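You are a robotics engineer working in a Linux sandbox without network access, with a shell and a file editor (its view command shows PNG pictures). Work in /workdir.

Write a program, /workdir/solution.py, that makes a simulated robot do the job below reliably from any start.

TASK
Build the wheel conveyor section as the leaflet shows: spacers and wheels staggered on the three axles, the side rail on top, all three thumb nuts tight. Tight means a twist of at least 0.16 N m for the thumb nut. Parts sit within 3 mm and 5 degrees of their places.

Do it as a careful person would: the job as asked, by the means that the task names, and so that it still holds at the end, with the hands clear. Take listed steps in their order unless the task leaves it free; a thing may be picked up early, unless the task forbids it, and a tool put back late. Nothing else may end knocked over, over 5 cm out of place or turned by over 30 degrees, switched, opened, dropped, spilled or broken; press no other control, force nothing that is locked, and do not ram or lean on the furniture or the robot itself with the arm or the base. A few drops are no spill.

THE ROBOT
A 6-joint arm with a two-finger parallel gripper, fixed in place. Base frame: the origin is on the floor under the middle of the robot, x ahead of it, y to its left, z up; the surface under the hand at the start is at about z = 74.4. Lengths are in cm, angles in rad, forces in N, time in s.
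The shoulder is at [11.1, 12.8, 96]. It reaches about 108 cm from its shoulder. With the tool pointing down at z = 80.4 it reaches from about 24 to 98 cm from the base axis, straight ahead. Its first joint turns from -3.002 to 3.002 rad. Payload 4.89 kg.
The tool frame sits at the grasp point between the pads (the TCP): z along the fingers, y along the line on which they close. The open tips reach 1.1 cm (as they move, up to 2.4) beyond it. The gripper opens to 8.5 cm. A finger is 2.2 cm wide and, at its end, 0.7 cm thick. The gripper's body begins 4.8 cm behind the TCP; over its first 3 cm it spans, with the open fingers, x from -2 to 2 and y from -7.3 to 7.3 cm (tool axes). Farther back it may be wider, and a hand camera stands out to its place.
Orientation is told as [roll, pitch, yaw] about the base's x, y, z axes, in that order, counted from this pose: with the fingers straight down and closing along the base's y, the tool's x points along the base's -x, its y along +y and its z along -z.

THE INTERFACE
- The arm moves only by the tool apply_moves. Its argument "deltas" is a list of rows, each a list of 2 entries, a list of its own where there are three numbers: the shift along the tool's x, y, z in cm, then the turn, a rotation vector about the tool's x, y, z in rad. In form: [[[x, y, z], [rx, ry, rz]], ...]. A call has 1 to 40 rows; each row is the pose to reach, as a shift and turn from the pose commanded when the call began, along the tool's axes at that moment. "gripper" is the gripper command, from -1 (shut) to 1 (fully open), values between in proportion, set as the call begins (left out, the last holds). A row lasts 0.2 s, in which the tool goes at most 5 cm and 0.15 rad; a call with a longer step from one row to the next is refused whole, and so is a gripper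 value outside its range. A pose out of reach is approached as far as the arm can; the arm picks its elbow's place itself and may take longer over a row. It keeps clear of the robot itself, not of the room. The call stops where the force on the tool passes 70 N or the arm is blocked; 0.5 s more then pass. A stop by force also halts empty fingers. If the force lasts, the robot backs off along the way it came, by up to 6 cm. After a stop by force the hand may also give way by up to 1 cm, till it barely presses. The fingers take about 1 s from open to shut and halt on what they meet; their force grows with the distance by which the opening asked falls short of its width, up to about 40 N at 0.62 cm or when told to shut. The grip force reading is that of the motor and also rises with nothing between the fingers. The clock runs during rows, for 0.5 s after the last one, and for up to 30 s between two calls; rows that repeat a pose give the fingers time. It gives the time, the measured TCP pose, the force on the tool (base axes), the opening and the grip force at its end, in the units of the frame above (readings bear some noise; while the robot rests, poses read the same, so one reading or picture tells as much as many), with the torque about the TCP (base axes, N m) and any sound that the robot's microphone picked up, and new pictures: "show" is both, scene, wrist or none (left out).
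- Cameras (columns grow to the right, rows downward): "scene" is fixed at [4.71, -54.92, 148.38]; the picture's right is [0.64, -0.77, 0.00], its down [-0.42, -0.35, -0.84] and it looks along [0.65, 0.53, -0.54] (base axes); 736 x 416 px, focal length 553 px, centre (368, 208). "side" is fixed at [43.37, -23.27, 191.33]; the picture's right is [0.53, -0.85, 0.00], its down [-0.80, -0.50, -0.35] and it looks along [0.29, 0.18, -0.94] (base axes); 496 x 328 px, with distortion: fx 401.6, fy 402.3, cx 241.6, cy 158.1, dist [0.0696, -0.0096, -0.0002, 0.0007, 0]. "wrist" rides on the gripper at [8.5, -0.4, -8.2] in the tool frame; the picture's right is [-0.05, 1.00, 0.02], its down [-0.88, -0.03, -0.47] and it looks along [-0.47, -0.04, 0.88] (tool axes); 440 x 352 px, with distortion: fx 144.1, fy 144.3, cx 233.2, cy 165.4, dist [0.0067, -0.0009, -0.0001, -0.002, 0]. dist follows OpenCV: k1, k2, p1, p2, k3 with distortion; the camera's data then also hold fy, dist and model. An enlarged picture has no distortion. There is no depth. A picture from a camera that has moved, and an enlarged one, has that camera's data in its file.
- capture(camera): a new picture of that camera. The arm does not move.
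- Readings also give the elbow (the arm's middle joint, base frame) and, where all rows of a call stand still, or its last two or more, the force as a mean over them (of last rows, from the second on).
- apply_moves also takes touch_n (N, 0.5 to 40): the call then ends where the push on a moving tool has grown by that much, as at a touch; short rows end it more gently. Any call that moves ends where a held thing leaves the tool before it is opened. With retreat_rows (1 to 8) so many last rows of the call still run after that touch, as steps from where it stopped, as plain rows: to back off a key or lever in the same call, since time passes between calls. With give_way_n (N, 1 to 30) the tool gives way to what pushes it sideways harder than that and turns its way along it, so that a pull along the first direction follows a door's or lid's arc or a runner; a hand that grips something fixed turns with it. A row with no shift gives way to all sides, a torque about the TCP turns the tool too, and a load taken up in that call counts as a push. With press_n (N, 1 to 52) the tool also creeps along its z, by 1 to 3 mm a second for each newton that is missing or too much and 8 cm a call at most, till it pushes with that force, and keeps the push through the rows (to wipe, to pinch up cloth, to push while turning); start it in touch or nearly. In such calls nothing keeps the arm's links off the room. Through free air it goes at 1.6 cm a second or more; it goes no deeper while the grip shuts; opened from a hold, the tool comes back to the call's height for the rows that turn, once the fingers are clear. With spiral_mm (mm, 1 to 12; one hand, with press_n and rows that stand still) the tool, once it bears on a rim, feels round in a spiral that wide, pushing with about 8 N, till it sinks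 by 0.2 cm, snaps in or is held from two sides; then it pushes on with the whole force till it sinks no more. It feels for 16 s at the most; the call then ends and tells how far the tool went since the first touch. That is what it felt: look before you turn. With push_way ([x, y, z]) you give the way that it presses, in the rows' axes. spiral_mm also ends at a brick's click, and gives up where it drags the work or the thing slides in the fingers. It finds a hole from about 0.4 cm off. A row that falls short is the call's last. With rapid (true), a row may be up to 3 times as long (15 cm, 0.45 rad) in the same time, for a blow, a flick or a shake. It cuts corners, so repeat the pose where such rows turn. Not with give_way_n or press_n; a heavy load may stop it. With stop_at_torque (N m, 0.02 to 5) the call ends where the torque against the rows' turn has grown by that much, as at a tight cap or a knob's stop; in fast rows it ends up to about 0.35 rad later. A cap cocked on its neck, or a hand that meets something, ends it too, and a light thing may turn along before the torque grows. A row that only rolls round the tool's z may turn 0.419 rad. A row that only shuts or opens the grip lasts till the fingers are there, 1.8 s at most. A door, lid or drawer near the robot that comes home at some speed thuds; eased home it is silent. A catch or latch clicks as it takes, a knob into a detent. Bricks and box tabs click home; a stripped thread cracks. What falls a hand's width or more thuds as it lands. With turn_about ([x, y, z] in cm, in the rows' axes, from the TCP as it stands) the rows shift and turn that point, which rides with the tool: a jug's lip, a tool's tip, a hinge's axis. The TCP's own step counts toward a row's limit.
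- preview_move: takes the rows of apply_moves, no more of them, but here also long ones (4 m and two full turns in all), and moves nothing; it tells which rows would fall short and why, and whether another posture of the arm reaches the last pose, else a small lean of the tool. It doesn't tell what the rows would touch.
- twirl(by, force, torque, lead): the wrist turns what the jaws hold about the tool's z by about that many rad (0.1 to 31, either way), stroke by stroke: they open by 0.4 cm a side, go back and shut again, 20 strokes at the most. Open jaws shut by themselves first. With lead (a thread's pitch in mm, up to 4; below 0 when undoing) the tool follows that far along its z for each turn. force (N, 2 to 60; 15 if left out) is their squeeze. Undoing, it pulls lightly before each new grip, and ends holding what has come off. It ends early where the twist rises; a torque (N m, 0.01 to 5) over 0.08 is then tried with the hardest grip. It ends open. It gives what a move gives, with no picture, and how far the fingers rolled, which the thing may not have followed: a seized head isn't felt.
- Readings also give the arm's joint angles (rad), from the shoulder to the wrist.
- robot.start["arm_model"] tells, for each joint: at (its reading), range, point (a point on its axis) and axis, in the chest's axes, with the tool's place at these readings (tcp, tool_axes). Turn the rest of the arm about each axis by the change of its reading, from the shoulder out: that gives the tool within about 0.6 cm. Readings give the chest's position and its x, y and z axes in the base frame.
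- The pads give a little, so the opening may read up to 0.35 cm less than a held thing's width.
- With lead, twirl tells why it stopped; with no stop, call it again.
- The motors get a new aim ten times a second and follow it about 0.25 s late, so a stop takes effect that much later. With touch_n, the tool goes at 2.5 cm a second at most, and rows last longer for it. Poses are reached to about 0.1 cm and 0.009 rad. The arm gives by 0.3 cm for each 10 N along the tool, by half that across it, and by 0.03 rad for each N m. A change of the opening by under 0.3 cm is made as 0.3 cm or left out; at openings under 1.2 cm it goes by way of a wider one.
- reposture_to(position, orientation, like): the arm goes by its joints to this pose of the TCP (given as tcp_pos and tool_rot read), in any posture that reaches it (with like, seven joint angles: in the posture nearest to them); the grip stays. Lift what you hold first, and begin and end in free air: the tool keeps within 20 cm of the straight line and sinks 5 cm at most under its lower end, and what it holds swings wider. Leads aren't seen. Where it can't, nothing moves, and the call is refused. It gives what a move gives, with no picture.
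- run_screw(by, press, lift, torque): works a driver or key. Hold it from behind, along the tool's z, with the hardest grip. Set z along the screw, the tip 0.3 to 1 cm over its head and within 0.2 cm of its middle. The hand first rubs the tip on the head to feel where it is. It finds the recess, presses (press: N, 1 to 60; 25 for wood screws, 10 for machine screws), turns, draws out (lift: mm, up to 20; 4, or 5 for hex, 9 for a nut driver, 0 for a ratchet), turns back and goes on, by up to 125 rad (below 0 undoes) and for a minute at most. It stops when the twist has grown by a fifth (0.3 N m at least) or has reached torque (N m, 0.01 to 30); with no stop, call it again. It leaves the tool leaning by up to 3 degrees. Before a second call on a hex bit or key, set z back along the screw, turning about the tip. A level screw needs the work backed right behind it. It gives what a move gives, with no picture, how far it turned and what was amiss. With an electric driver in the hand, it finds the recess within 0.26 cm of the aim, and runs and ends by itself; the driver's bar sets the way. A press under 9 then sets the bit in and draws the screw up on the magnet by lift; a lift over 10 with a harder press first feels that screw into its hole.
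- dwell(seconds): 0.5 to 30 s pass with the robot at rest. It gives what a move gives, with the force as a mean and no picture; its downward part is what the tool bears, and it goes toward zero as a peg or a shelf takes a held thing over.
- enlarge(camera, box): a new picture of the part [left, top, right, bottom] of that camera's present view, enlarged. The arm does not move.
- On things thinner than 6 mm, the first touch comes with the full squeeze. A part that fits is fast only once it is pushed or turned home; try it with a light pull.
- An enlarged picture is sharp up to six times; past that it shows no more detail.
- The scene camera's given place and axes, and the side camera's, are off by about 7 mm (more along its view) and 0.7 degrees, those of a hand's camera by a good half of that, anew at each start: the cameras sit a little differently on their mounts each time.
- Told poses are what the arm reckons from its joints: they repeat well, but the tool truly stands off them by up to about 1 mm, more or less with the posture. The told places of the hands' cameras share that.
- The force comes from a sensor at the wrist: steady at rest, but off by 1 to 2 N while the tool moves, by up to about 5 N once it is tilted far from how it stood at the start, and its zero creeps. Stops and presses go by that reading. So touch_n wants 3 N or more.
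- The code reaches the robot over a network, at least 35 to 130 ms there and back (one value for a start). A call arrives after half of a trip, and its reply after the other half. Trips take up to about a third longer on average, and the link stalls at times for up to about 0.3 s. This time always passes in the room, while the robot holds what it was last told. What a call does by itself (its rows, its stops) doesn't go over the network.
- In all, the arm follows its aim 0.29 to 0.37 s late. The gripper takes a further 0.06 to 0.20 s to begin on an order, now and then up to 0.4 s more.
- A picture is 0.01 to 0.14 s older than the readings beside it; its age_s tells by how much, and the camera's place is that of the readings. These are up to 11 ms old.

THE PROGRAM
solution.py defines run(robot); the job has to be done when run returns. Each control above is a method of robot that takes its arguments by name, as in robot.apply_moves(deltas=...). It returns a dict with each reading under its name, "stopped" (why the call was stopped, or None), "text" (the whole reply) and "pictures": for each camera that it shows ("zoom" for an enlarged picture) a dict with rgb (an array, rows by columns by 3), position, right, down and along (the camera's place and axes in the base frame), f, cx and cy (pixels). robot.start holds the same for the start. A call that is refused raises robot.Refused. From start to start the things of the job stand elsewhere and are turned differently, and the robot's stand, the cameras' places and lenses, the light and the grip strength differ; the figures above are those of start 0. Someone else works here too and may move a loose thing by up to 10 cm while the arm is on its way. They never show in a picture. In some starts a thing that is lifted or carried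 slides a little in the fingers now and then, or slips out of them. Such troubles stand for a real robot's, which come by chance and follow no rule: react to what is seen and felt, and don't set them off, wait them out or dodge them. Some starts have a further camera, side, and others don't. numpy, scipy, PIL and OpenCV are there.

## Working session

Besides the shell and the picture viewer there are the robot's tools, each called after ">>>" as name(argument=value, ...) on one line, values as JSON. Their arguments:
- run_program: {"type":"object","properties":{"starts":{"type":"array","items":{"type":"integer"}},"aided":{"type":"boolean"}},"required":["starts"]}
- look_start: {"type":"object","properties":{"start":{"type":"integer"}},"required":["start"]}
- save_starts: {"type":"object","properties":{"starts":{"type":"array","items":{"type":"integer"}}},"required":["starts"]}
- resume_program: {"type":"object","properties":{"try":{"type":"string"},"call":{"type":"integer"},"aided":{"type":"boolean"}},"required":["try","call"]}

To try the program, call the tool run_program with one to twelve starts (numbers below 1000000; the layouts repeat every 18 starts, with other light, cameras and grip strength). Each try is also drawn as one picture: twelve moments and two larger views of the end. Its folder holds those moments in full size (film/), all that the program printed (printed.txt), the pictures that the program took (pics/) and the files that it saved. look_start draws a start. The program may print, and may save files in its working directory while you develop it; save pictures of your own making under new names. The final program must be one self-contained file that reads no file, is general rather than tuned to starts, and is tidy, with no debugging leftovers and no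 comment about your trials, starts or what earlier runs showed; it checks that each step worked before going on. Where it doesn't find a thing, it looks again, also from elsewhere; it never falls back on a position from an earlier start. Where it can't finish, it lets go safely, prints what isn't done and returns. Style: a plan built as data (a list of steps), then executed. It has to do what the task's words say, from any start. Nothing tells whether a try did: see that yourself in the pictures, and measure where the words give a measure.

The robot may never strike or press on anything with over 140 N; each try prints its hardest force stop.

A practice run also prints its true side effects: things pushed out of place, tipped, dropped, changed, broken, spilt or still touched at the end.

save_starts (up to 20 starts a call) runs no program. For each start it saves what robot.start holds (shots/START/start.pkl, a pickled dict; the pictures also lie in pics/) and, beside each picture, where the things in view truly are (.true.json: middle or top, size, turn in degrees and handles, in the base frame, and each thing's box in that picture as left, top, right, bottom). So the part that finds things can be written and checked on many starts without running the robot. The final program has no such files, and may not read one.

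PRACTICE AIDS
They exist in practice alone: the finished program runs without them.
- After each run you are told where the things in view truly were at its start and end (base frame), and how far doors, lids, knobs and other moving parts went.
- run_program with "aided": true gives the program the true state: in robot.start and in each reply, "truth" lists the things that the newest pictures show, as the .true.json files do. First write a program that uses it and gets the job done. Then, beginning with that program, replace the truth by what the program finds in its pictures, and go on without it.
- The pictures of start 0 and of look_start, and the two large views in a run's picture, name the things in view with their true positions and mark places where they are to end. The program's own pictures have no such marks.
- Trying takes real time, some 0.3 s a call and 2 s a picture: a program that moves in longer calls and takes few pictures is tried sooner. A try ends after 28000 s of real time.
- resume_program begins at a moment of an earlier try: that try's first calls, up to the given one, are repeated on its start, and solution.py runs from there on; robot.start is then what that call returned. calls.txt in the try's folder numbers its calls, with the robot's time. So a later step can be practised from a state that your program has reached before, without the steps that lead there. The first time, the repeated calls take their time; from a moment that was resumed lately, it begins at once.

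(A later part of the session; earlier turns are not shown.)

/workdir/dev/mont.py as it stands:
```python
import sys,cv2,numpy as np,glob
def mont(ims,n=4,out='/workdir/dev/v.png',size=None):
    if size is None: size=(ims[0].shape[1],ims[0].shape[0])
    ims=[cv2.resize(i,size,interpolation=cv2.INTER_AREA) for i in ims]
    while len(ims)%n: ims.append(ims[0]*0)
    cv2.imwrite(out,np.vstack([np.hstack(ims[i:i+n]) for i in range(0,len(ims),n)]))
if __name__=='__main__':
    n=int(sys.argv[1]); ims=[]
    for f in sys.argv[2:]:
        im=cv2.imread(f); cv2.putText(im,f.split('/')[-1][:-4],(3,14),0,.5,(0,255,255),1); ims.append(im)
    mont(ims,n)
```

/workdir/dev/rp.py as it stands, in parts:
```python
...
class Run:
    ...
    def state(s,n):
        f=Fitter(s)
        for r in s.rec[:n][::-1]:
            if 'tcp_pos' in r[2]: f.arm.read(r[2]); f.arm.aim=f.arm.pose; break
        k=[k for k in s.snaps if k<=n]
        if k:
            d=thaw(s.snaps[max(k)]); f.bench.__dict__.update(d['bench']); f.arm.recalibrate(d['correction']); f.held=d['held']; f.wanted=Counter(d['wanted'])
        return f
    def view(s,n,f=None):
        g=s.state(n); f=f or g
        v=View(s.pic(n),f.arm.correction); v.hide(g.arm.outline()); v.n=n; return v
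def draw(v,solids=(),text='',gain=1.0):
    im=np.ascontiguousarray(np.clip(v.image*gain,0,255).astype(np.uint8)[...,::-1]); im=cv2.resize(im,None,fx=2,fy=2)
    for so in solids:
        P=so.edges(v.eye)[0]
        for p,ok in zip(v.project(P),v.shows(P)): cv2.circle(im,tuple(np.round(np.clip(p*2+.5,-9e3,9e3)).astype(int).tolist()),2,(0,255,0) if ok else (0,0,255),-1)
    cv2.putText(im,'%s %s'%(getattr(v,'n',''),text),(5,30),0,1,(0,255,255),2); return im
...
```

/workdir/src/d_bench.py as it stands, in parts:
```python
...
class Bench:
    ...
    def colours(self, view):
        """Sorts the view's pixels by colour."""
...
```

>>> run_program(starts=[50,52,54,39,48,42,47,61,62,63,64,65])

```text
start 50: the program ran to its end; ended at 2050 s after 922 calls; force stops 0; side effects: none; picture: runs/021_start50/film.png
truly, at the start (base frame, cm): short spacer middle [51.5, 7.7, 75.2], turned -104.0 degrees; skate wheel middle [38.9, 21.4, 75.3], turned 116.0 degrees; long spacer middle [46.6, 27.1, 76.4], turned 124.0 degrees; skate wheel middle [53.5, 18.0, 75.3], turned 5.0 degrees; long spacer middle [44.1, 6.6, 76.4], turned 173.0 degrees; long spacer middle [78.2, -2.0, 76.4], turned 50.0 degrees; skate wheel middle [22.9, 59.3, 75.3], turned 143.0 degrees; long spacer middle [75.4, 37.8, 76.4], turned 14.0 degrees; skate wheel middle [20.0, 48.3, 75.3], turned -113.0 degrees; short spacer middle [68.9, 28.4, 75.2], turned 147.0 degrees; short spacer middle [59.0, 5.0, 75.2], turned 112.0 degrees; skate wheel middle [17.6, 65.1, 75.3], turned -6.0 degrees; long spacer middle [82.9, 29.8, 76.4], turned -11.0 degrees; skate wheel middle [49.1, -8.2, 75.3], turned 99.0 degrees; long spacer middle [72.3, 20.4, 76.4], turned -101.0 degrees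; side rail middle [37.4, 62.9, 75.1], turned -19.0 degrees
truly, at the end (base frame, cm): short spacer middle [44.0, 39.9, 78.3], turned 70.0 degrees; skate wheel middle [55.0, 28.1, 79.9], turned 120.0 degrees; long spacer middle [49.5, 34.0, 79.6], turned 106.0 degrees; skate wheel middle [49.5, 34.0, 82.5], turned 27.0 degrees; long spacer middle [44.0, 39.9, 82.8], turned 171.0 degrees; long spacer middle [44.1, 39.9, 88.5], turned 53.0 degrees; skate wheel middle [44.0, 39.9, 79.9], turned 95.0 degrees; long spacer middle [49.6, 34.0, 85.4], turned 32.0 degrees; skate wheel middle [55.0, 28.1, 85.7], turned -18.0 degrees; short spacer middle [55.0, 28.0, 78.3], turned 174.0 degrees; short spacer middle [49.5, 34.0, 89.8], turned 110.0 degrees; skate wheel middle [49.5, 34.0, 88.2], turned -4.0 degrees; long spacer middle [55.0, 28.0, 88.5], turned -14.0 degrees; skate wheel middle [44.0, 39.9, 85.7], turned 96.0 degrees; long spacer middle [55.0, 28.1, 82.8], turned -113.0 degrees; side rail middle [49.5, 34.0, 91.2], turned 132.0 degrees
Not done: check the whole section

start 52: the program ran to its end; ended at 1766 s after 817 calls; force stops 0; side effects: none; picture: runs/021_start52/film.png
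truly, at the start (base frame, cm): short spacer middle [96.4, -5.9, 74.5], turned 8.0 degrees; skate wheel middle [45.5, 50.3, 74.6], turned 163.0 degrees; long spacer middle [86.2, 14.4, 75.7], turned 19.0 degrees; skate wheel middle [90.9, 11.8, 74.6], turned -76.0 degrees; long spacer middle [88.9, -11.5, 75.7], turned -147.0 degrees; long spacer middle [73.5, -8.1, 75.7], turned -20.0 degrees; skate wheel middle [22.5, 23.4, 74.6], turned -165.0 degrees; long spacer middle [82.7, -4.3, 75.7], turned 45.0 degrees; skate wheel middle [70.1, 32.2, 74.6], turned 48.0 degrees; short spacer middle [98.9, -10.1, 74.5], turned -121.0 degrees; short spacer middle [48.4, 10.1, 74.5], turned 139.0 degrees; skate wheel middle [96.4, -17.8, 74.6], turned 35.0 degrees; long spacer middle [68.0, 4.2, 75.7], turned 70.0 degrees; skate wheel middle [32.0, 40.4, 74.6], turned -26.0 degrees; long spacer middle [95.9, 15.2, 75.7], turned -90.0 degrees; side rail middle [53.4, 42.3, 74.4], turned -140.0 degrees
truly, at the end (base frame, cm): short spacer middle [63.5, 24.7, 77.5], turned -29.0 degrees; skate wheel middle [63.5, 24.6, 84.6], turned 92.0 degrees; long spacer middle [69.3, 19.5, 78.8], turned -55.0 degrees; skate wheel middle [69.3, 19.5, 81.5], turned -77.0 degrees; long spacer middle [63.5, 24.7, 87.4], turned -149.0 degrees; long spacer middle [75.0, 14.2, 87.4], turned -19.0 degrees; skate wheel middle [69.2, 19.4, 87.1], turned -165.0 degrees; long spacer middle [69.3, 19.5, 84.3], turned 29.0 degrees; skate wheel middle [75.1, 14.2, 79.1], turned -84.0 degrees; short spacer middle [69.3, 19.4, 88.6], turned -72.0 degrees; short spacer middle [75.1, 14.2, 77.5], turned 141.0 degrees; skate wheel middle [75.1, 14.2, 84.6], turned 21.0 degrees; long spacer middle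 [75.1, 14.2, 81.8], turned 73.0 degrees; skate wheel middle [63.5, 24.7, 79.1], turned -29.0 degrees; long spacer middle [63.5, 24.6, 81.8], turned -91.0 degrees; side rail middle [69.3, 19.4, 89.9], turned -42.0 degrees
Not done: check the whole section

start 54: the program ran to its end; ended at 1024 s after 750 calls; force stops 0; side effects: skate wheel on the floor; picture: runs/021_start54/film.png
truly, at the start (base frame, cm): short spacer middle [47.8, -8.2, 75.1], turned -64.0 degrees; skate wheel middle [72.4, -14.2, 75.2], turned 131.0 degrees; long spacer middle [80.2, -14.1, 76.3], turned 65.0 degrees; skate wheel middle [66.6, -5.1, 75.2], turned -138.0 degrees; long spacer middle [86.8, -16.0, 76.3], turned 146.0 degrees; long spacer middle [73.2, -22.9, 76.3], turned 98.0 degrees; skate wheel middle [76.9, 34.8, 75.2], turned -94.0 degrees; long spacer middle [85.4, 11.9, 76.3], turned -8.0 degrees; skate wheel middle [86.6, -34.4, 75.2], turned -83.0 degrees; short spacer middle [84.6, -27.0, 75.1], turned -67.0 degrees; short spacer middle [69.3, 32.7, 75.1], turned -163.0 degrees; skate wheel middle [73.1, 26.0, 75.2], turned -108.0 degrees; long spacer middle [72.2, -27.1, 76.3], turned 175.0 degrees; skate wheel middle [86.7, -1.2, 75.2], turned 71.0 degrees; long spacer middle [57.0, -11.1, 76.3], turned 59.0 degrees; side rail middle [91.0, 32.2, 75.0], turned 74.0 degrees
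truly, at the end (base frame, cm): short spacer middle [47.8, -8.2, 75.1], turned -64.0 degrees; skate wheel middle [79.5, 6.0, 81.8], turned 80.0 degrees; long spacer middle [79.5, 6.0, 79.2], turned 111.0 degrees; skate wheel middle [78.9, -1.4, 84.8], turned -141.0 degrees; long spacer middle [78.9, -1.5, 82.1], turned 166.0 degrees; long spacer middle [80.0, 13.4, 82.1], turned 46.0 degrees; skate wheel middle [107.5, 64.0, 1.2], turned 85.0 degrees; long spacer middle [79.5, 5.9, 84.5], turned 104.0 degrees; skate wheel middle [79.5, 6.0, 87.1], turned -81.0 degrees; short spacer middle [80.0, 13.4, 78.0], turned -58.0 degrees; short spacer middle [78.9, -1.4, 78.0], turned -146.0 degrees; skate wheel middle [80.0, 13.4, 79.5], turned -112.0 degrees; long spacer middle [72.2, -27.1, 76.3], turned 175.0 degrees; skate wheel middle [79.0, -1.5, 79.5], turned -110.0 degrees; long spacer middle [57.0, -11.1, 76.3], turned 59.0 degrees; side rail middle [91.0, 32.2, 75.0], turned 74.0 degrees
Not done: put a wheel on the left axle (layer 4); put a long spacer on

start 39: the program ran to its end; ended at 1796 s after 801 calls; force stops 0; side effects: none; picture: runs/021_start39/film.png
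truly, at the start (base frame, cm): short spacer middle [64.6, -50.0, 74.4], turned -137.0 degrees; skate wheel middle [94.6, -39.7, 74.5], turned 112.0 degrees; long spacer middle [43.4, -19.3, 75.6], turned -5.0 degrees; skate wheel middle [62.3, 35.1, 74.5], turned 164.0 degrees; long spacer middle [69.1, -40.7, 75.6], turned 76.0 degrees; long spacer middle [60.8, -50.5, 75.6], turned 176.0 degrees; skate wheel middle [60.7, -68.3, 74.5], turned 65.0 degrees; long spacer middle [79.0, -51.5, 75.6], turned 124.0 degrees; skate wheel middle [61.0, -2.0, 74.5], turned 40.0 degrees; short spacer middle [52.4, -9.6, 74.4], turned -117.0 degrees; short spacer middle [63.3, -22.6, 74.4], turned -25.0 degrees; skate wheel middle [52.1, -36.4, 74.5], turned 38.0 degrees; long spacer middle [48.4, -33.7, 75.6], turned 28.0 degrees; skate wheel middle [58.1, 20.4, 74.5], turned -167.0 degrees; long spacer middle [74.7, -45.4, 75.6], turned 125.0 degrees; side rail middle [67.5, 4.7, 74.3], turned 176.0 degrees
truly, at the end (base frame, cm): short spacer middle [70.9, -16.6, 87.4], turned -177.0 degrees; skate wheel middle [71.7, -9.6, 78.7], turned 143.0 degrees; long spacer middle [70.1, -23.8, 86.3], turned -5.0 degrees; skate wheel middle [71.6, -9.6, 83.7], turned 159.0 degrees; long spacer middle [71.6, -9.5, 86.3], turned 14.0 degrees; long spacer middle [70.9, -16.7, 83.5], turned 150.0 degrees; skate wheel middle [70.8, -16.7, 86.0], turned 67.0 degrees; long spacer middle [71.7, -9.5, 81.2], turned 121.0 degrees; skate wheel middle [70.1, -23.9, 78.7], turned 85.0 degrees; short spacer middle [71.7, -9.6, 77.2], turned -117.0 degrees; short spacer middle [70.1, -23.8, 77.2], turned -6.0 degrees; skate wheel middle [70.9, -16.6, 80.9], turned 51.0 degrees; long spacer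 middle [70.2, -23.8, 81.2], turned -175.0 degrees; skate wheel middle [70.2, -23.8, 83.7], turned -167.0 degrees; long spacer middle [70.9, -16.7, 78.4], turned 125.0 degrees; side rail middle [70.9, -16.7, 88.6], turned -96.0 degrees
Not done: check the whole section

start 48: the program ran to its end; ended at 1559 s after 770 calls; force stops 0; side effects: none; picture: runs/021_start48/film.png
truly, at the start (base frame, cm): short spacer middle [73.5, 40.9, 75.1], turned -78.0 degrees; skate wheel middle [55.6, 48.9, 75.2], turned 112.0 degrees; long spacer middle [48.9, 56.0, 76.2], turned -104.0 degrees; skate wheel middle [41.1, 61.3, 75.2], turned 147.0 degrees; long spacer middle [49.9, 48.0, 76.2], turned 177.0 degrees; long spacer middle [58.2, 12.5, 76.2], turned 9.0 degrees; skate wheel middle [56.6, 7.9, 75.2], turned -41.0 degrees; long spacer middle [67.1, 56.0, 76.2], turned -40.0 degrees; skate wheel middle [31.6, 41.1, 75.2], turned 25.0 degrees; short spacer middle [54.6, 20.1, 75.1], turned 59.0 degrees; short spacer middle [79.1, 15.8, 75.1], turned 85.0 degrees; skate wheel middle [7.3, 60.6, 75.2], turned 51.0 degrees; long spacer middle [68.1, 0.4, 76.2], turned -143.0 degrees; skate wheel middle [66.5, 25.0, 75.2], turned -22.0 degrees; long spacer middle [71.6, 9.5, 76.2], turned 45.0 degrees; side rail middle [25.9, 73.2, 75.0], turned -87.0 degrees
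truly, at the end (base frame, cm): short spacer middle [40.2, 47.9, 77.9], turned -82.0 degrees; skate wheel middle [51.5, 39.1, 79.3], turned 67.0 degrees; long spacer middle [51.4, 39.1, 81.8], turned -153.0 degrees; skate wheel middle [40.3, 47.9, 79.3], turned 150.0 degrees; long spacer middle [45.8, 43.5, 79.0], turned -115.0 degrees; long spacer middle [40.2, 47.9, 81.8], turned -19.0 degrees; skate wheel middle [45.8, 43.5, 86.6], turned -42.0 degrees; long spacer middle [45.8, 43.5, 84.1], turned -44.0 degrees; skate wheel middle [45.9, 43.5, 81.5], turned 26.0 degrees; short spacer middle [51.4, 39.1, 77.9], turned 85.0 degrees; short spacer middle [45.9, 43.5, 88.0], turned 78.0 degrees; skate wheel middle [40.2, 47.9, 84.3], turned 51.0 degrees; long spacer middle [40.3, 47.9, 86.9], turned -152.0 degrees; skate wheel middle [51.4, 39.1, 84.3], turned -24.0 degrees; long spacer middle [51.4, 39.1, 86.9], turned 118.0 degrees; side rail middle [45.8, 43.5, 89.2], turned -38.0 degrees
Not done: check the whole section

start 42: the program ran to its end; ended at 1131 s after 786 calls; force stops 0; side effects: none; picture: runs/021_start42/film.png
truly, at the start (base frame, cm): short spacer middle [62.8, -35.4, 75.3], turned 176.0 degrees; skate wheel middle [91.7, 7.2, 75.4], turned -67.0 degrees; long spacer middle [68.4, -10.7, 76.5], turned -155.0 degrees; skate wheel middle [90.5, -19.5, 75.4], turned 166.0 degrees; long spacer middle [87.5, -15.3, 76.5], turned 176.0 degrees; long spacer middle [87.8, -5.3, 76.5], turned 86.0 degrees; skate wheel middle [57.6, 12.7, 75.4], turned -135.0 degrees; long spacer middle [67.1, -25.2, 76.5], turned 151.0 degrees; skate wheel middle [65.0, 14.9, 75.4], turned -64.0 degrees; short spacer middle [81.4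, -38.5, 75.3], turned 134.0 degrees; short spacer middle [63.0, -8.1, 75.3], turned -175.0 degrees; skate wheel middle [84.1, 11.7, 75.4], turned 87.0 degrees; long spacer middle [57.3, -29.5, 76.5], turned 161.0 degrees; skate wheel middle [87.3, 20.7, 75.4], turned 119.0 degrees; long spacer middle [90.4, -27.6, 76.5], turned -60.0 degrees; side rail middle [76.5, 36.7, 75.2], turned 12.0 degrees
truly, at the end (base frame, cm): short spacer middle [76.9, 14.7, 78.2], turned -165.0 degrees; skate wheel middle [76.9, 14.7, 79.6], turned -70.0 degrees; long spacer middle [77.8, 0.3, 82.1], turned -154.0 degrees; skate wheel middle [77.3, 7.5, 87.0], turned 122.0 degrees; long spacer middle [77.4, 7.6, 84.4], turned -131.0 degrees; long spacer middle [77.3, 7.5, 79.3], turned 83.0 degrees; skate wheel middle [77.7, 0.3, 84.7], turned -135.0 degrees; long spacer middle [77.0, 14.7, 82.1], turned 154.0 degrees; skate wheel middle [77.3, 7.5, 81.9], turned -65.0 degrees; short spacer middle [81.4, -38.5, 75.3], turned 134.0 degrees; short spacer middle [77.7, 0.2, 78.2], turned -175.0 degrees; skate wheel middle [102.4, 10.5, 76.9], turned 101.0 degrees; long spacer middle [57.3, -29.5, 76.5], turned 161.0 degrees; skate wheel middle [77.7, 0.3, 79.6], turned 118.0 degrees; long spacer middle [90.4, -27.6, 76.5], turned -60.0 degrees; side rail middle [76.5, 36.7, 75.2], turned 12.0 degrees
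Not done: put a wheel on the left axle (layer 4); put a long spacer on

start 47: the program ran to its end; ended at 1749 s after 971 calls; force stops 0; side effects: skate nut on the floor; picture: runs/021_start47/film.png
truly, at the start (base frame, cm): short spacer middle [39.0, -43.8, 73.9], turned -53.0 degrees; skate wheel middle [42.4, -77.6, 74.0], turned 159.0 degrees; long spacer middle [27.9, -74.0, 75.1], turned 153.0 degrees; skate wheel middle [36.7, -39.0, 74.0], turned -128.0 degrees; long spacer middle [16.3, -56.1, 75.1], turned 114.0 degrees; long spacer middle [53.5, -71.1, 75.1], turned -122.0 degrees; skate wheel middle [21.8, -87.7, 74.0], turned -60.0 degrees; long spacer middle [0.0, -65.5, 75.1], turned -115.0 degrees; skate wheel middle [53.6, -64.9, 74.0], turned 22.0 degrees; short spacer middle [41.5, -72.2, 73.9], turned -47.0 degrees; short spacer middle [9.6, -67.5, 73.9], turned -154.0 degrees; skate wheel middle [74.3, -14.9, 74.0], turned -162.0 degrees; long spacer middle [37.9, -54.8, 75.1], turned -5.0 degrees; skate wheel middle [58.8, -36.8, 74.0], turned -76.0 degrees; long spacer middle [10.9, -71.6, 75.1], turned 71.0 degrees; side rail middle [64.6, -51.2, 73.8], turned -118.0 degrees
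truly, at the end (base frame, cm): short spacer middle [50.4, -50.8, 77.0], turned -35.0 degrees; skate wheel middle [50.4, -50.8, 78.6], turned 156.0 degrees; long spacer middle [39.5, -62.5, 81.4], turned 90.0 degrees; skate wheel middle [39.4, -62.5, 84.3], turned -128.0 degrees; long spacer middle [50.4, -50.8, 81.5], turned 97.0 degrees; long spacer middle [44.9, -56.7, 84.0], turned -108.0 degrees; skate wheel middle [44.9, -56.6, 86.8], turned -89.0 degrees; long spacer middle [50.4, -50.9, 87.2], turned -111.0 degrees; skate wheel middle [39.5, -62.5, 78.6], turned 83.0 degrees; short spacer middle [39.4, -62.5, 77.0], turned -36.0 degrees; short spacer middle [44.9, -56.6, 88.4], turned -168.0 degrees; skate wheel middle [50.5, -50.8, 84.3], turned -177.0 degrees; long spacer middle [44.9, -56.6, 78.3], turned -10.0 degrees; skate wheel middle [44.9, -56.6, 81.1], turned -28.0 degrees; long spacer middle [39.4, -62.5, 87.1], turned 69.0 degrees; side rail middle [44.9, -56.6, 89.8], turned 47.0 degrees
Not done: set a thumb nut on the left axle; tighten the left thumb nut

start 61: the program ran to its end; ended at 1686 s after 755 calls; force stops 0; side effects: none; picture: runs/021_start61/film.png
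truly, at the start (base frame, cm): short spacer middle [44.8, -28.4, 73.7], turned -152.0 degrees; skate wheel middle [42.9, 3.9, 73.8], turned -126.0 degrees; long spacer middle [68.4, -16.4, 74.8], turned -137.0 degrees; skate wheel middle [57.2, -37.1, 73.8], turned 116.0 degrees; long spacer middle [56.4, -47.7, 74.8], turned -134.0 degrees; long spacer middle [70.1, -33.8, 74.8], turned 12.0 degrees; skate wheel middle [56.3, 23.5, 73.8], turned 55.0 degrees; long spacer middle [48.5, -33.5, 74.8], turned -61.0 degrees; skate wheel middle [42.3, 20.3, 73.8], turned 59.0 degrees; short spacer middle [43.8, -48.9, 73.7], turned 31.0 degrees; short spacer middle [65.0, -20.9, 73.7], turned -18.0 degrees; skate wheel middle [66.5, -5.3, 73.8], turned 49.0 degrees; long spacer middle [69.1, -45.5, 74.8], turned 161.0 degrees; skate wheel middle [57.3, 32.8, 73.8], turned 177.0 degrees; long spacer middle [72.9, -19.2, 74.8], turned -166.0 degrees; side rail middle [66.6, 15.7, 73.6], turned -67.0 degrees
truly, at the end (base frame, cm): short spacer middle [58.0, -1.4, 76.5], turned -131.0 degrees; skate wheel middle [58.1, -8.6, 80.2], turned -127.0 degrees; long spacer middle [58.1, -8.6, 77.7], turned -112.0 degrees; skate wheel middle [58.0, -1.4, 77.9], turned 114.0 degrees; long spacer middle [58.0, -1.3, 85.6], turned -135.0 degrees; long spacer middle [58.0, -1.4, 80.5], turned 168.0 degrees; skate wheel middle [58.2, -15.8, 83.0], turned 54.0 degrees; long spacer middle [58.1, -8.6, 82.8], turned -68.0 degrees; skate wheel middle [58.1, -8.6, 85.3], turned -100.0 degrees; short spacer middle [58.1, -8.6, 86.7], turned -44.0 degrees; short spacer middle [58.1, -15.8, 76.5], turned -14.0 degrees; skate wheel middle [58.1, -15.8, 77.9], turned -147.0 degrees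; long spacer middle [58.2, -15.8, 85.6], turned 158.0 degrees; skate wheel middle [58.0, -1.4, 83.0], turned -141.0 degrees; long spacer middle [58.2, -15.8, 80.5], turned -152.0 degrees; side rail middle [58.0, -8.6, 88.0], turned 91.0 degrees
Not done: check the whole section

start 62: the program ran to its end; ended at 1460 s after 1040 calls; force stops 0; side effects: skate short on the floor; picture: runs/021_start62/film.png
truly, at the start (base frame, cm): short spacer middle [62.6, 67.7, 74.9], turned 160.0 degrees; skate wheel middle [5.2, 76.2, 75.0], turned -48.0 degrees; long spacer middle [46.9, 69.5, 76.2], turned 158.0 degrees; skate wheel middle [-42.0, 60.3, 75.0], turned 86.0 degrees; long spacer middle [31.4, 64.2, 76.2], turned 16.0 degrees; long spacer middle [23.2, 39.8, 76.2], turned -133.0 degrees; skate wheel middle [-19.9, 51.9, 75.0], turned 120.0 degrees; long spacer middle [47.8, 44.0, 76.2], turned 88.0 degrees; skate wheel middle [60.1, 42.8, 75.0], turned 74.0 degrees; short spacer middle [12.1, 68.5, 74.9], turned 100.0 degrees; short spacer middle [55.5, 57.0, 74.9], turned -143.0 degrees; skate wheel middle [22.7, 73.9, 75.0], turned -160.0 degrees; long spacer middle [33.2, 74.3, 76.2], turned -116.0 degrees; skate wheel middle [40.6, 67.5, 75.0], turned 180.0 degrees; long spacer middle [36.0, 59.1, 76.2], turned -98.0 degrees; side rail middle [-22.3, 69.4, 74.8], turned -6.0 degrees
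truly, at the end (base frame, cm): short spacer middle [4.2, 59.1, 78.2], turned 171.0 degrees; skate wheel middle [12.3, 59.7, 82.4], turned -46.0 degrees; long spacer middle [46.9, 69.5, 76.2], turned 158.0 degrees; skate wheel middle [-26.2, 66.0, 75.7], turned 99.0 degrees; long spacer middle [12.4, 59.7, 79.5], turned 40.0 degrees; long spacer middle [4.1, 59.0, 82.7], turned -135.0 degrees; skate wheel middle [4.2, 59.0, 79.8], turned 120.0 degrees; long spacer middle [47.8, 44.0, 76.2], turned 88.0 degrees; skate wheel middle [12.4, 59.7, 88.2], turned 75.0 degrees; short spacer middle [-31.0, 62.3, 1.1], turned 0.0 degrees; skate wheel middle [20.6, 60.3, 79.8], turned -162.0 degrees; long spacer middle [12.3, 59.7, 85.3], turned -111.0 degrees; skate wheel middle [20.6, 60.4, 85.6], turned 174.0 degrees; long spacer middle [20.6, 60.3, 82.7], turned -151.0 degrees; side rail middle [-22.3, 69.4, 74.8], turned -6.0 degrees; thumb nut middle [-1.6, 65.4, 75.2], turned 166.0 degrees
EXCEPTION RuntimeError('too many pictures')

start 63: the program ran to its end; ended at 2336 s after 1306 calls; force stops 0; side effects: none; picture: runs/021_start63/film.png
truly, at the start (base frame, cm): short spacer middle [44.4, 44.7, 73.7], turned 35.0 degrees; skate wheel middle [34.5, 70.4, 73.8], turned -161.0 degrees; long spacer middle [75.6, 39.7, 74.9], turned -13.0 degrees; skate wheel middle [45.3, 32.8, 73.8], turned -59.0 degrees; long spacer middle [61.0, 5.5, 74.9], turned -108.0 degrees; long spacer middle [74.2, 3.8, 74.9], turned 155.0 degrees; skate wheel middle [55.2, 11.0, 73.8], turned -138.0 degrees; long spacer middle [61.8, 45.5, 74.9], turned 43.0 degrees; skate wheel middle [58.9, 50.3, 73.8], turned -168.0 degrees; short spacer middle [55.2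, 33.6, 73.7], turned -30.0 degrees; short spacer middle [59.8, 30.0, 73.7], turned 148.0 degrees; skate wheel middle [84.1, 32.8, 73.8], turned -149.0 degrees; long spacer middle [81.6, 7.0, 74.9], turned -176.0 degrees; skate wheel middle [44.7, 84.0, 73.8], turned 21.0 degrees; long spacer middle [71.9, 21.6, 74.9], turned -65.0 degrees; side rail middle [42.1, 70.7, 73.6], turned -51.0 degrees
truly, at the end (base frame, cm): skate wheel middle [60.8, 38.0, 83.6], turned -160.0 degrees; long spacer middle [60.7, 37.9, 80.9], turned -14.0 degrees; skate wheel middle [60.7, 38.0, 78.2], turned -64.0 degrees; long spacer middle [50.5, 49.4, 80.9], turned -125.0 degrees; long spacer middle [60.8, 38.0, 86.3], turned 155.0 degrees; skate wheel middle [55.6, 43.7, 86.0], turned -137.0 degrees; long spacer middle [55.6, 43.6, 77.9], turned 56.0 degrees; skate wheel middle [50.6, 49.3, 78.2], turned -38.0 degrees; skate wheel middle [55.6, 43.7, 80.6], turned -94.0 degrees; long spacer middle [50.6, 49.4, 86.3], turned -174.0 degrees; skate wheel middle [50.6, 49.3, 83.6], turned 23.0 degrees; long spacer middle [55.6, 43.6, 83.3], turned -19.0 degrees; side rail middle [55.7, 43.6, 88.8], turned -48.0 degrees; thumb nut middle [60.7, 38.0, 90.5], turned 122.0 degrees; thumb nut middle [50.6, 49.3, 90.5], turned -14.0 degrees; thumb nut middle [55.7, 43.7, 90.5], turned -110.0 degrees
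EXCEPTION RuntimeError('too many pictures')

start 64: the program ran to its end; ended at 1834 s after 848 calls; force stops 0; side effects: none; picture: runs/021_start64/film.png
truly, at the start (base frame, cm): short spacer middle [29.5, 54.9, 74.8], turned 22.0 degrees; skate wheel middle [42.0, 6.5, 74.9], turned 142.0 degrees; long spacer middle [66.3, 10.4, 76.0], turned 55.0 degrees; skate wheel middle [73.5, 58.9, 74.9], turned 13.0 degrees; long spacer middle [58.1, -13.1, 76.0], turned 53.0 degrees; long spacer middle [65.2, 3.4, 76.0], turned 67.0 degrees; skate wheel middle [57.3, 4.7, 74.9], turned -44.0 degrees; long spacer middle [67.6, 24.2, 76.0], turned -82.0 degrees; skate wheel middle [72.8, 7.7, 74.9], turned -140.0 degrees; short spacer middle [59.5, -1.4, 74.8], turned 88.0 degrees; short spacer middle [45.7, 28.9, 74.8], turned -130.0 degrees; skate wheel middle [64.6, 38.0, 74.9], turned -68.0 degrees; long spacer middle [64.1, -8.0, 76.0], turned 162.0 degrees; skate wheel middle [47.9, 77.8, 74.9], turned 53.0 degrees; long spacer middle [71.1, 33.3, 76.0], turned -131.0 degrees; side rail middle [61.9, 59.9, 74.7], turned -92.0 degrees
truly, at the end (base frame, cm): short spacer middle [55.6, 27.4, 88.0], turned 23.0 degrees; skate wheel middle [55.3, 34.7, 79.1], turned 140.0 degrees; long spacer middle [55.3, 34.8, 81.7], turned 70.0 degrees; skate wheel middle [55.5, 27.4, 86.6], turned 14.0 degrees; long spacer middle [55.3, 34.7, 86.9], turned 50.0 degrees; long spacer middle [55.6, 27.4, 84.0], turned 69.0 degrees; skate wheel middle [55.5, 27.4, 81.4], turned 1.0 degrees; long spacer middle [55.5, 27.5, 78.8], turned -30.0 degrees; skate wheel middle [55.8, 20.2, 84.3], turned -138.0 degrees; short spacer middle [55.3, 34.7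, 77.7], turned 11.0 degrees; short spacer middle [55.8, 20.2, 77.7], turned -130.0 degrees; skate wheel middle [55.8, 20.1, 79.1], turned -55.0 degrees; long spacer middle [55.9, 20.2, 86.9], turned -110.0 degrees; skate wheel middle [55.3, 34.7, 84.3], turned 34.0 degrees; long spacer middle [55.8, 20.2, 81.7], turned -135.0 degrees; side rail middle [55.5, 27.4, 89.3], turned 92.0 degrees
Not done: check the whole section

start 65: the program ran to its end; ended at 1821 s after 827 calls; force stops 0; side effects: none; picture: runs/021_start65/film.png
truly, at the start (base frame, cm): short spacer middle [39.0, -43.8, 73.9], turned -53.0 degrees; skate wheel middle [42.4, -77.6, 74.0], turned 159.0 degrees; long spacer middle [27.9, -74.0, 75.1], turned 153.0 degrees; skate wheel middle [36.7, -39.0, 74.0], turned -128.0 degrees; long spacer middle [16.3, -56.1, 75.1], turned 114.0 degrees; long spacer middle [53.5, -71.1, 75.1], turned -122.0 degrees; skate wheel middle [21.8, -87.7, 74.0], turned -60.0 degrees; long spacer middle [0.0, -65.5, 75.1], turned -115.0 degrees; skate wheel middle [53.6, -64.9, 74.0], turned 22.0 degrees; short spacer middle [41.5, -72.2, 73.9], turned -47.0 degrees; short spacer middle [9.6, -67.5, 73.9], turned -154.0 degrees; skate wheel middle [74.3, -14.9, 74.0], turned -162.0 degrees; long spacer middle [37.9, -54.8, 75.1], turned -5.0 degrees; skate wheel middle [58.8, -36.8, 74.0], turned -76.0 degrees; long spacer middle [10.9, -71.6, 75.1], turned 71.0 degrees; side rail middle [64.6, -51.2, 73.8], turned -118.0 degrees
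truly, at the end (base frame, cm): short spacer middle [50.4, -50.9, 77.0], turned -28.0 degrees; skate wheel middle [50.4, -50.8, 78.6], turned 148.0 degrees; long spacer middle [39.5, -62.4, 81.5], turned -94.0 degrees; skate wheel middle [39.4, -62.5, 84.3], turned -127.0 degrees; long spacer middle [50.4, -50.8, 81.4], turned 85.0 degrees; long spacer middle [44.9, -56.6, 84.0], turned -109.0 degrees; skate wheel middle [44.9, -56.7, 86.8], turned -89.0 degrees; long spacer middle [50.4, -50.8, 87.1], turned 115.0 degrees; skate wheel middle [39.5, -62.5, 78.6], turned 81.0 degrees; short spacer middle [39.4, -62.4, 77.0], turned 97.0 degrees; short spacer middle [44.9, -56.6, 88.4], turned -157.0 degrees; skate wheel middle [50.4, -50.8, 84.3], turned -163.0 degrees; long spacer middle [44.9, -56.7, 78.3], turned 150.0 degrees; skate wheel middle [44.9, -56.6, 81.1], turned -26.0 degrees; long spacer middle [39.4, -62.5, 87.1], turned 69.0 degrees; side rail middle [45.0, -56.7, 89.8], turned 47.0 degrees
Not done: check the whole section
```

```bash
cd /workdir && for d in runs/021_*; do echo "== $d $(grep -c DROP $d/log.txt) drops"; grep -E "PRINT|on_axle.*None|study" $d/log.txt | grep -v -E "injected|check the whole" | cut -c1-170; grep "inspect" $d/log.txt | head -2 | sed -e "s/[(),']//g"; done
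```

```text
== runs/021_start39 5 drops
[155 p85 t194] PRINT put a long spacer on the middle axle (layer 1): the long spacer has to be put down and taken another way
[307 p118 t476]    study [ 63.91 -26.7   75.08] <long spacer [ 63.64 -26.58  75.55] ax[-0. -0.  1.] s0.944 q0.87>
[344 p124 t550] PRINT put a long spacer on the middle axle (layer 3): stopped in row 8: the held thing left the tool
[368 p133 t598]    study [ 60.51 -41.29  74.48] <long spacer [ 60.04 -41.26  74.51] ax[-0.84 -0.54 -0.  ] s0.944 q0.90>
[376 p135 t616] PRINT put a long spacer on the middle axle (layer 3): the fingers didn't close on the long spacer
[399 p145 t664]    study [ 62.74 -47.86  74.48] <long spacer [ 62.14 -47.89  74.54] ax[0.94 0.34 0.  ] s0.944 q0.82>
[792 p216 t1772]    inspect [wheel 0.0 wheel 1.0 wheel 1.0 long  0.0 long  0.0 long  0.31 wheel 0.0 wheel 0.75 wheel 1.0 long  0.0 short 0.0 long  0.99]
[794 p217 t1778]    inspect [wheel 1.0 wheel 1.0 wheel 1.0 long  0.0 long  0.0 long  0.0 wheel 1.0 wheel 0.92 wheel 1.0 long  0.99 short 0.0 long  0.0]
== runs/021_start42 1 drops
[201 p113 t263]    study [95.71 15.94 93.37] []
[399 p259 t525]    study [101.95  10.14  75.37] <wheel [102.36  10.47  76.9 ] ax[-0.85 -0.06  0.52] s0.948 q0.76>
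[420 p268 t574]    study [ 67.25 -25.35  75.37] <long spacer [ 67.06 -25.2   76.43] ax[-0.  0.  1.] s0.948 q0.84>
[573 p300 t854] PRINT put a wheel on the left axle (layer 4): no wheel lies where it can be taken
[784 p451 t1120]    study [101.95  10.09  75.37] <wheel [102.36  10.48  76.91] ax[-0.86 -0.05  0.5 ] s0.948 q0.88>
[784 p451 t1120] PRINT put a wheel on the left axle (layer 4): no wheel lies where it can be taken
== runs/021_start47 3 drops
[320 p138 t486]    study [ 40.7  -52.67  74.48] <long spacer [ 40.61 -52.28  75.19] ax[-0.  0.  1.] s1.055 q0.93>
[382 p152 t607] PRINT put a wheel on the left axle (layer 4): stopped in row 5: the held thing left the tool
[789 p323 t1531] PRINT set a thumb nut on the left axle: no thumb nut lies where it can be taken
[969 p455 t1742] PRINT set a thumb nut on the left axle: no thumb nut lies where it can be taken
== runs/021_start48 5 drops
[639 p181 t1222] PRINT set a thumb nut on the left axle: the thumb nut has to be put down and taken another way
[761 p218 t1536]    inspect [wheel 1.0 wheel 1.0 wheel 1.0 long  0.0 long  0.0 long  0.55 wheel 1.0 wheel 0.67 wheel 1.0 long  0.0 short 0.0 long  0.84]
[763 p219 t1541]    inspect [wheel 1.0 wheel 1.0 wheel 0.92 long  0.35 long  0.0 long  0.0 wheel 1.0 wheel 0.75 wheel 0.5 long  0.99 short 0.0 long  0.0]
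== runs/021_start50 5 drops
[225 p108 t335]    study [44.19 12.6  93.43] <wheel [40.12 16.03 81.86] ax[-0.5  -0.35  0.8 ] s1.064 q0.36>
[382 p228 t532]    study [44.57 14.31 89.53] []
[414 p242 t603]    study [36.13 16.99 75.13] <wheel [35.95 17.35 76.05] ax[-0.17 -0.31  0.93] s1.064 q0.94>
[435 p247 t648] PRINT put a wheel on the middle axle (layer 2): the wheel doesn't lie as it seemed to
[690 p311 t1132] PRINT set a thumb nut on the right axle: the fingers didn't close on the thumb nut
[777 p330 t1459]    study [45.32 43.73 91.63] []
[913 p368 t2026]    inspect [wheel 0.0 wheel 0.92 wheel 1.0 long  0.0 long  0.0 long  0.24 wheel 0.0 wheel 0.67 wheel 1.0 long  0.0 short 0.0 long  0.93]
[915 p369 t2032]    inspect [wheel 1.0 wheel 1.0 wheel 1.0 long  0.01 long  0.22 long  0.0 wheel 1.0 wheel 0.6 wheel 1.0 long  0.76 short 0.0 long  0.0]
== runs/021_start52 5 drops
[699 p245 t1231] PRINT set a thumb nut on the middle axle: the thumb nut has to be put down and taken another way
[808 p261 t1743]    inspect [wheel 1.0 wheel 1.0 wheel 1.0 long  0.0 long  0.64 long  0.94 wheel 1.0 wheel 0.33 wheel 1.0 long  0.0 short 0.0 long  1.0]
[810 p262 t1749]    inspect [wheel 1.0 wheel 0.33 wheel 0.0 long  0.68 long  0.67 long  0.0 wheel 1.0 wheel 0.17 wheel 0.0 long  0.0 short 0.0 long  0.0]
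== runs/021_start54 2 drops
[153 p92 t179] PRINT put a long spacer on the middle axle (layer 1): the long spacer has to be put down and taken another way
[318 p124 t482] PRINT put a long spacer on the left axle (layer 3): stopped in row 6: the held thing left the tool
[569 p269 t815] PRINT put a wheel on the left axle (layer 4): no wheel lies where it can be taken
[748 p400 t1016] PRINT put a wheel on the left axle (layer 4): no wheel lies where it can be taken
== runs/021_start61 5 drops
[384 p132 t600]    study [40.54 -6.88 92.1 ] <wheel [38.25 -2.85 78.57] ax[0.88 0.19 0.44] s0.952 q0.38>
[547 p171 t895]    study [47.77  3.85 75.9 ] <side rail [42.6   4.97 74.53] ax[0.19 0.98 0.01] s0.952 q1.00>
[555 p173 t915] PRINT put the side rail on top: the side rail has to be put down and taken another way
[575 p177 t952] PRINT put the side rail on top: stopped in row 6: the held thing left the tool
[659 p193 t1230] PRINT set a thumb nut on the middle axle: the thumb nut has to be put down and taken another way
[746 p208 t1662]    inspect [wheel 1.0 wheel 1.0 wheel 1.0 long  0.0 long  0.58 long  0.72 wheel 1.0 wheel 0.58 wheel 1.0 long  0.0 short 0.0 long  0.81]
[748 p209 t1668]    inspect [wheel 1.0 wheel 0.92 wheel 0.0 long  0.08 long  0.0 long  0.0 wheel 1.0 wheel 0.75 wheel 0.0 long  0.71 short 0.0 long  0.0]
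== runs/021_start62 3 drops
[623 p344 t888] PRINT put a wheel on the right axle (layer 4): the wheel has to be put down and taken another way
[852 p468 t1230]    study [-21.09  55.6   92.29] []
[1020 p591 t1422]    study [-26.05  65.82  75.06] <wheel [-26.15  66.02  75.7 ] ax[-0.03 -0.28  0.96] s1.084 q0.98>
[1020 p591 t1422] PRINT put a wheel on the left axle (layer 4): the wheel doesn't lie as it seemed to
== runs/021_start63 5 drops
[373 p133 t572]    study [52.23 42.45 77.33] <long spacer [52.24 42.35 75.77] ax[ 0.02 -0.    1.  ] s1.003 q0.60>
[709 p193 t1477]    study [58.75 39.63 92.03] <thumb nut [58.76 39.88 90.88] ax[ 0.45 -0.64 -0.63] s1.003 q0.33>
[788 p250 t1577]    study [69.42 58.4  74.31] []
[788 p250 t1577] PRINT set a thumb nut on the left axle: the thumb nut doesn't lie as it seemed to
[934 p356 t1736]    study [69.46 58.42 74.31] []
[934 p356 t1736] PRINT set a thumb nut on the left axle: the thumb nut doesn't lie as it seemed to
[1081 p462 t1894]    study [69.53 58.45 74.31] []
[1081 p462 t1894] PRINT set a thumb nut on the left axle: the thumb nut doesn't lie as it seemed to
[1259 p593 t2088]    study [59.03 39.52 92.03] <thumb nut [58.71 39.86 90.71] ax[ 0.68 -0.73 -0.  ] s1.003 q0.89>
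  File "solution.py" line 1731 in inspect
== runs/021_start64 5 drops
[153 p95 t177] PRINT put a long spacer on the middle axle (layer 1): the long spacer has to be put down and taken another way
[396 p148 t625]    study [55.52 54.83 93.11] []
[486 p157 t772] PRINT put a wheel on the left axle (layer 4): the wheel didn't go onto the axle
[749 p206 t1508] PRINT set a thumb nut on the left axle: the thumb nut has to be put down and taken another way
[766 p209 t1543] PRINT set a thumb nut on the left axle: the thumb nut has to be put down and taken another way
[783 p212 t1577] PRINT set a thumb nut on the left axle: the thumb nut has to be put down and taken another way
[839 p220 t1811]    inspect [wheel 0.0 wheel 0.92 wheel 1.0 long  0.0 long  0.0 long  0.39 wheel 0.0 wheel 0.67 wheel 1.0 long  0.0 short 0.0 long  0.86]
[841 p221 t1816]    inspect [wheel 1.0 wheel 1.0 wheel 1.0 long  0.27 long  0.4 long  0.51 wheel 1.0 wheel 1.0 wheel 0.08 long  0.9 short 0.58 long  1.0]
== runs/021_start65 5 drops
[268 p125 t368] PRINT put a wheel on the left axle (layer 2): stopped in row 6: the held thing left the tool
[301 p132 t422] PRINT put a long spacer on the right axle (layer 3): stopped in row 4: the held thing left the tool
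[362 p143 t528] PRINT put a long spacer on the left axle (layer 3): stopped in row 11: the held thing left the tool
[529 p179 t830]    study [ 48.91 -55.24  80.51] <long spacer [ 47.82 -53.77  77.77] ax[ 0.7  -0.65  0.29] s1.052 q0.43>
[759 p226 t1521] PRINT set a thumb nut on the left axle: the thumb nut has to be put down and taken another way
[818 p236 t1798]    inspect [wheel 1.0 wheel 1.0 wheel 1.0 long  0.0 long  0.32 long  0.63 wheel 1.0 wheel 0.47 wheel 1.0 long  0.0 short 0.0 long  1.0]
[820 p237 t1803]    inspect [wheel 1.0 wheel 1.0 wheel 0.0 long  0.83 long  0.0 long  0.0 wheel 1.0 wheel 0.75 wheel 0.0 long  1.0 short 0.0 long  0.0]
```

```bash
cd /workdir/dev && cat > t13.py <<'EOF'
from rp import *
ims=[]
for name in ('021_start50','021_start61','021_start65'):
    R=Run(name)
    for n in R.calls[-2:]:
        f=R.state(n); v=R.view(n); c=f.bench.colours(v)
        ims.append(draw(v,[])); ims.append((np.dstack([c['dark'],c['green'],c['warm']])*255).astype(np.uint8))
mont(ims,4,size=(440,352))
EOF
python3 t13.py
```

```text
(no output)
```

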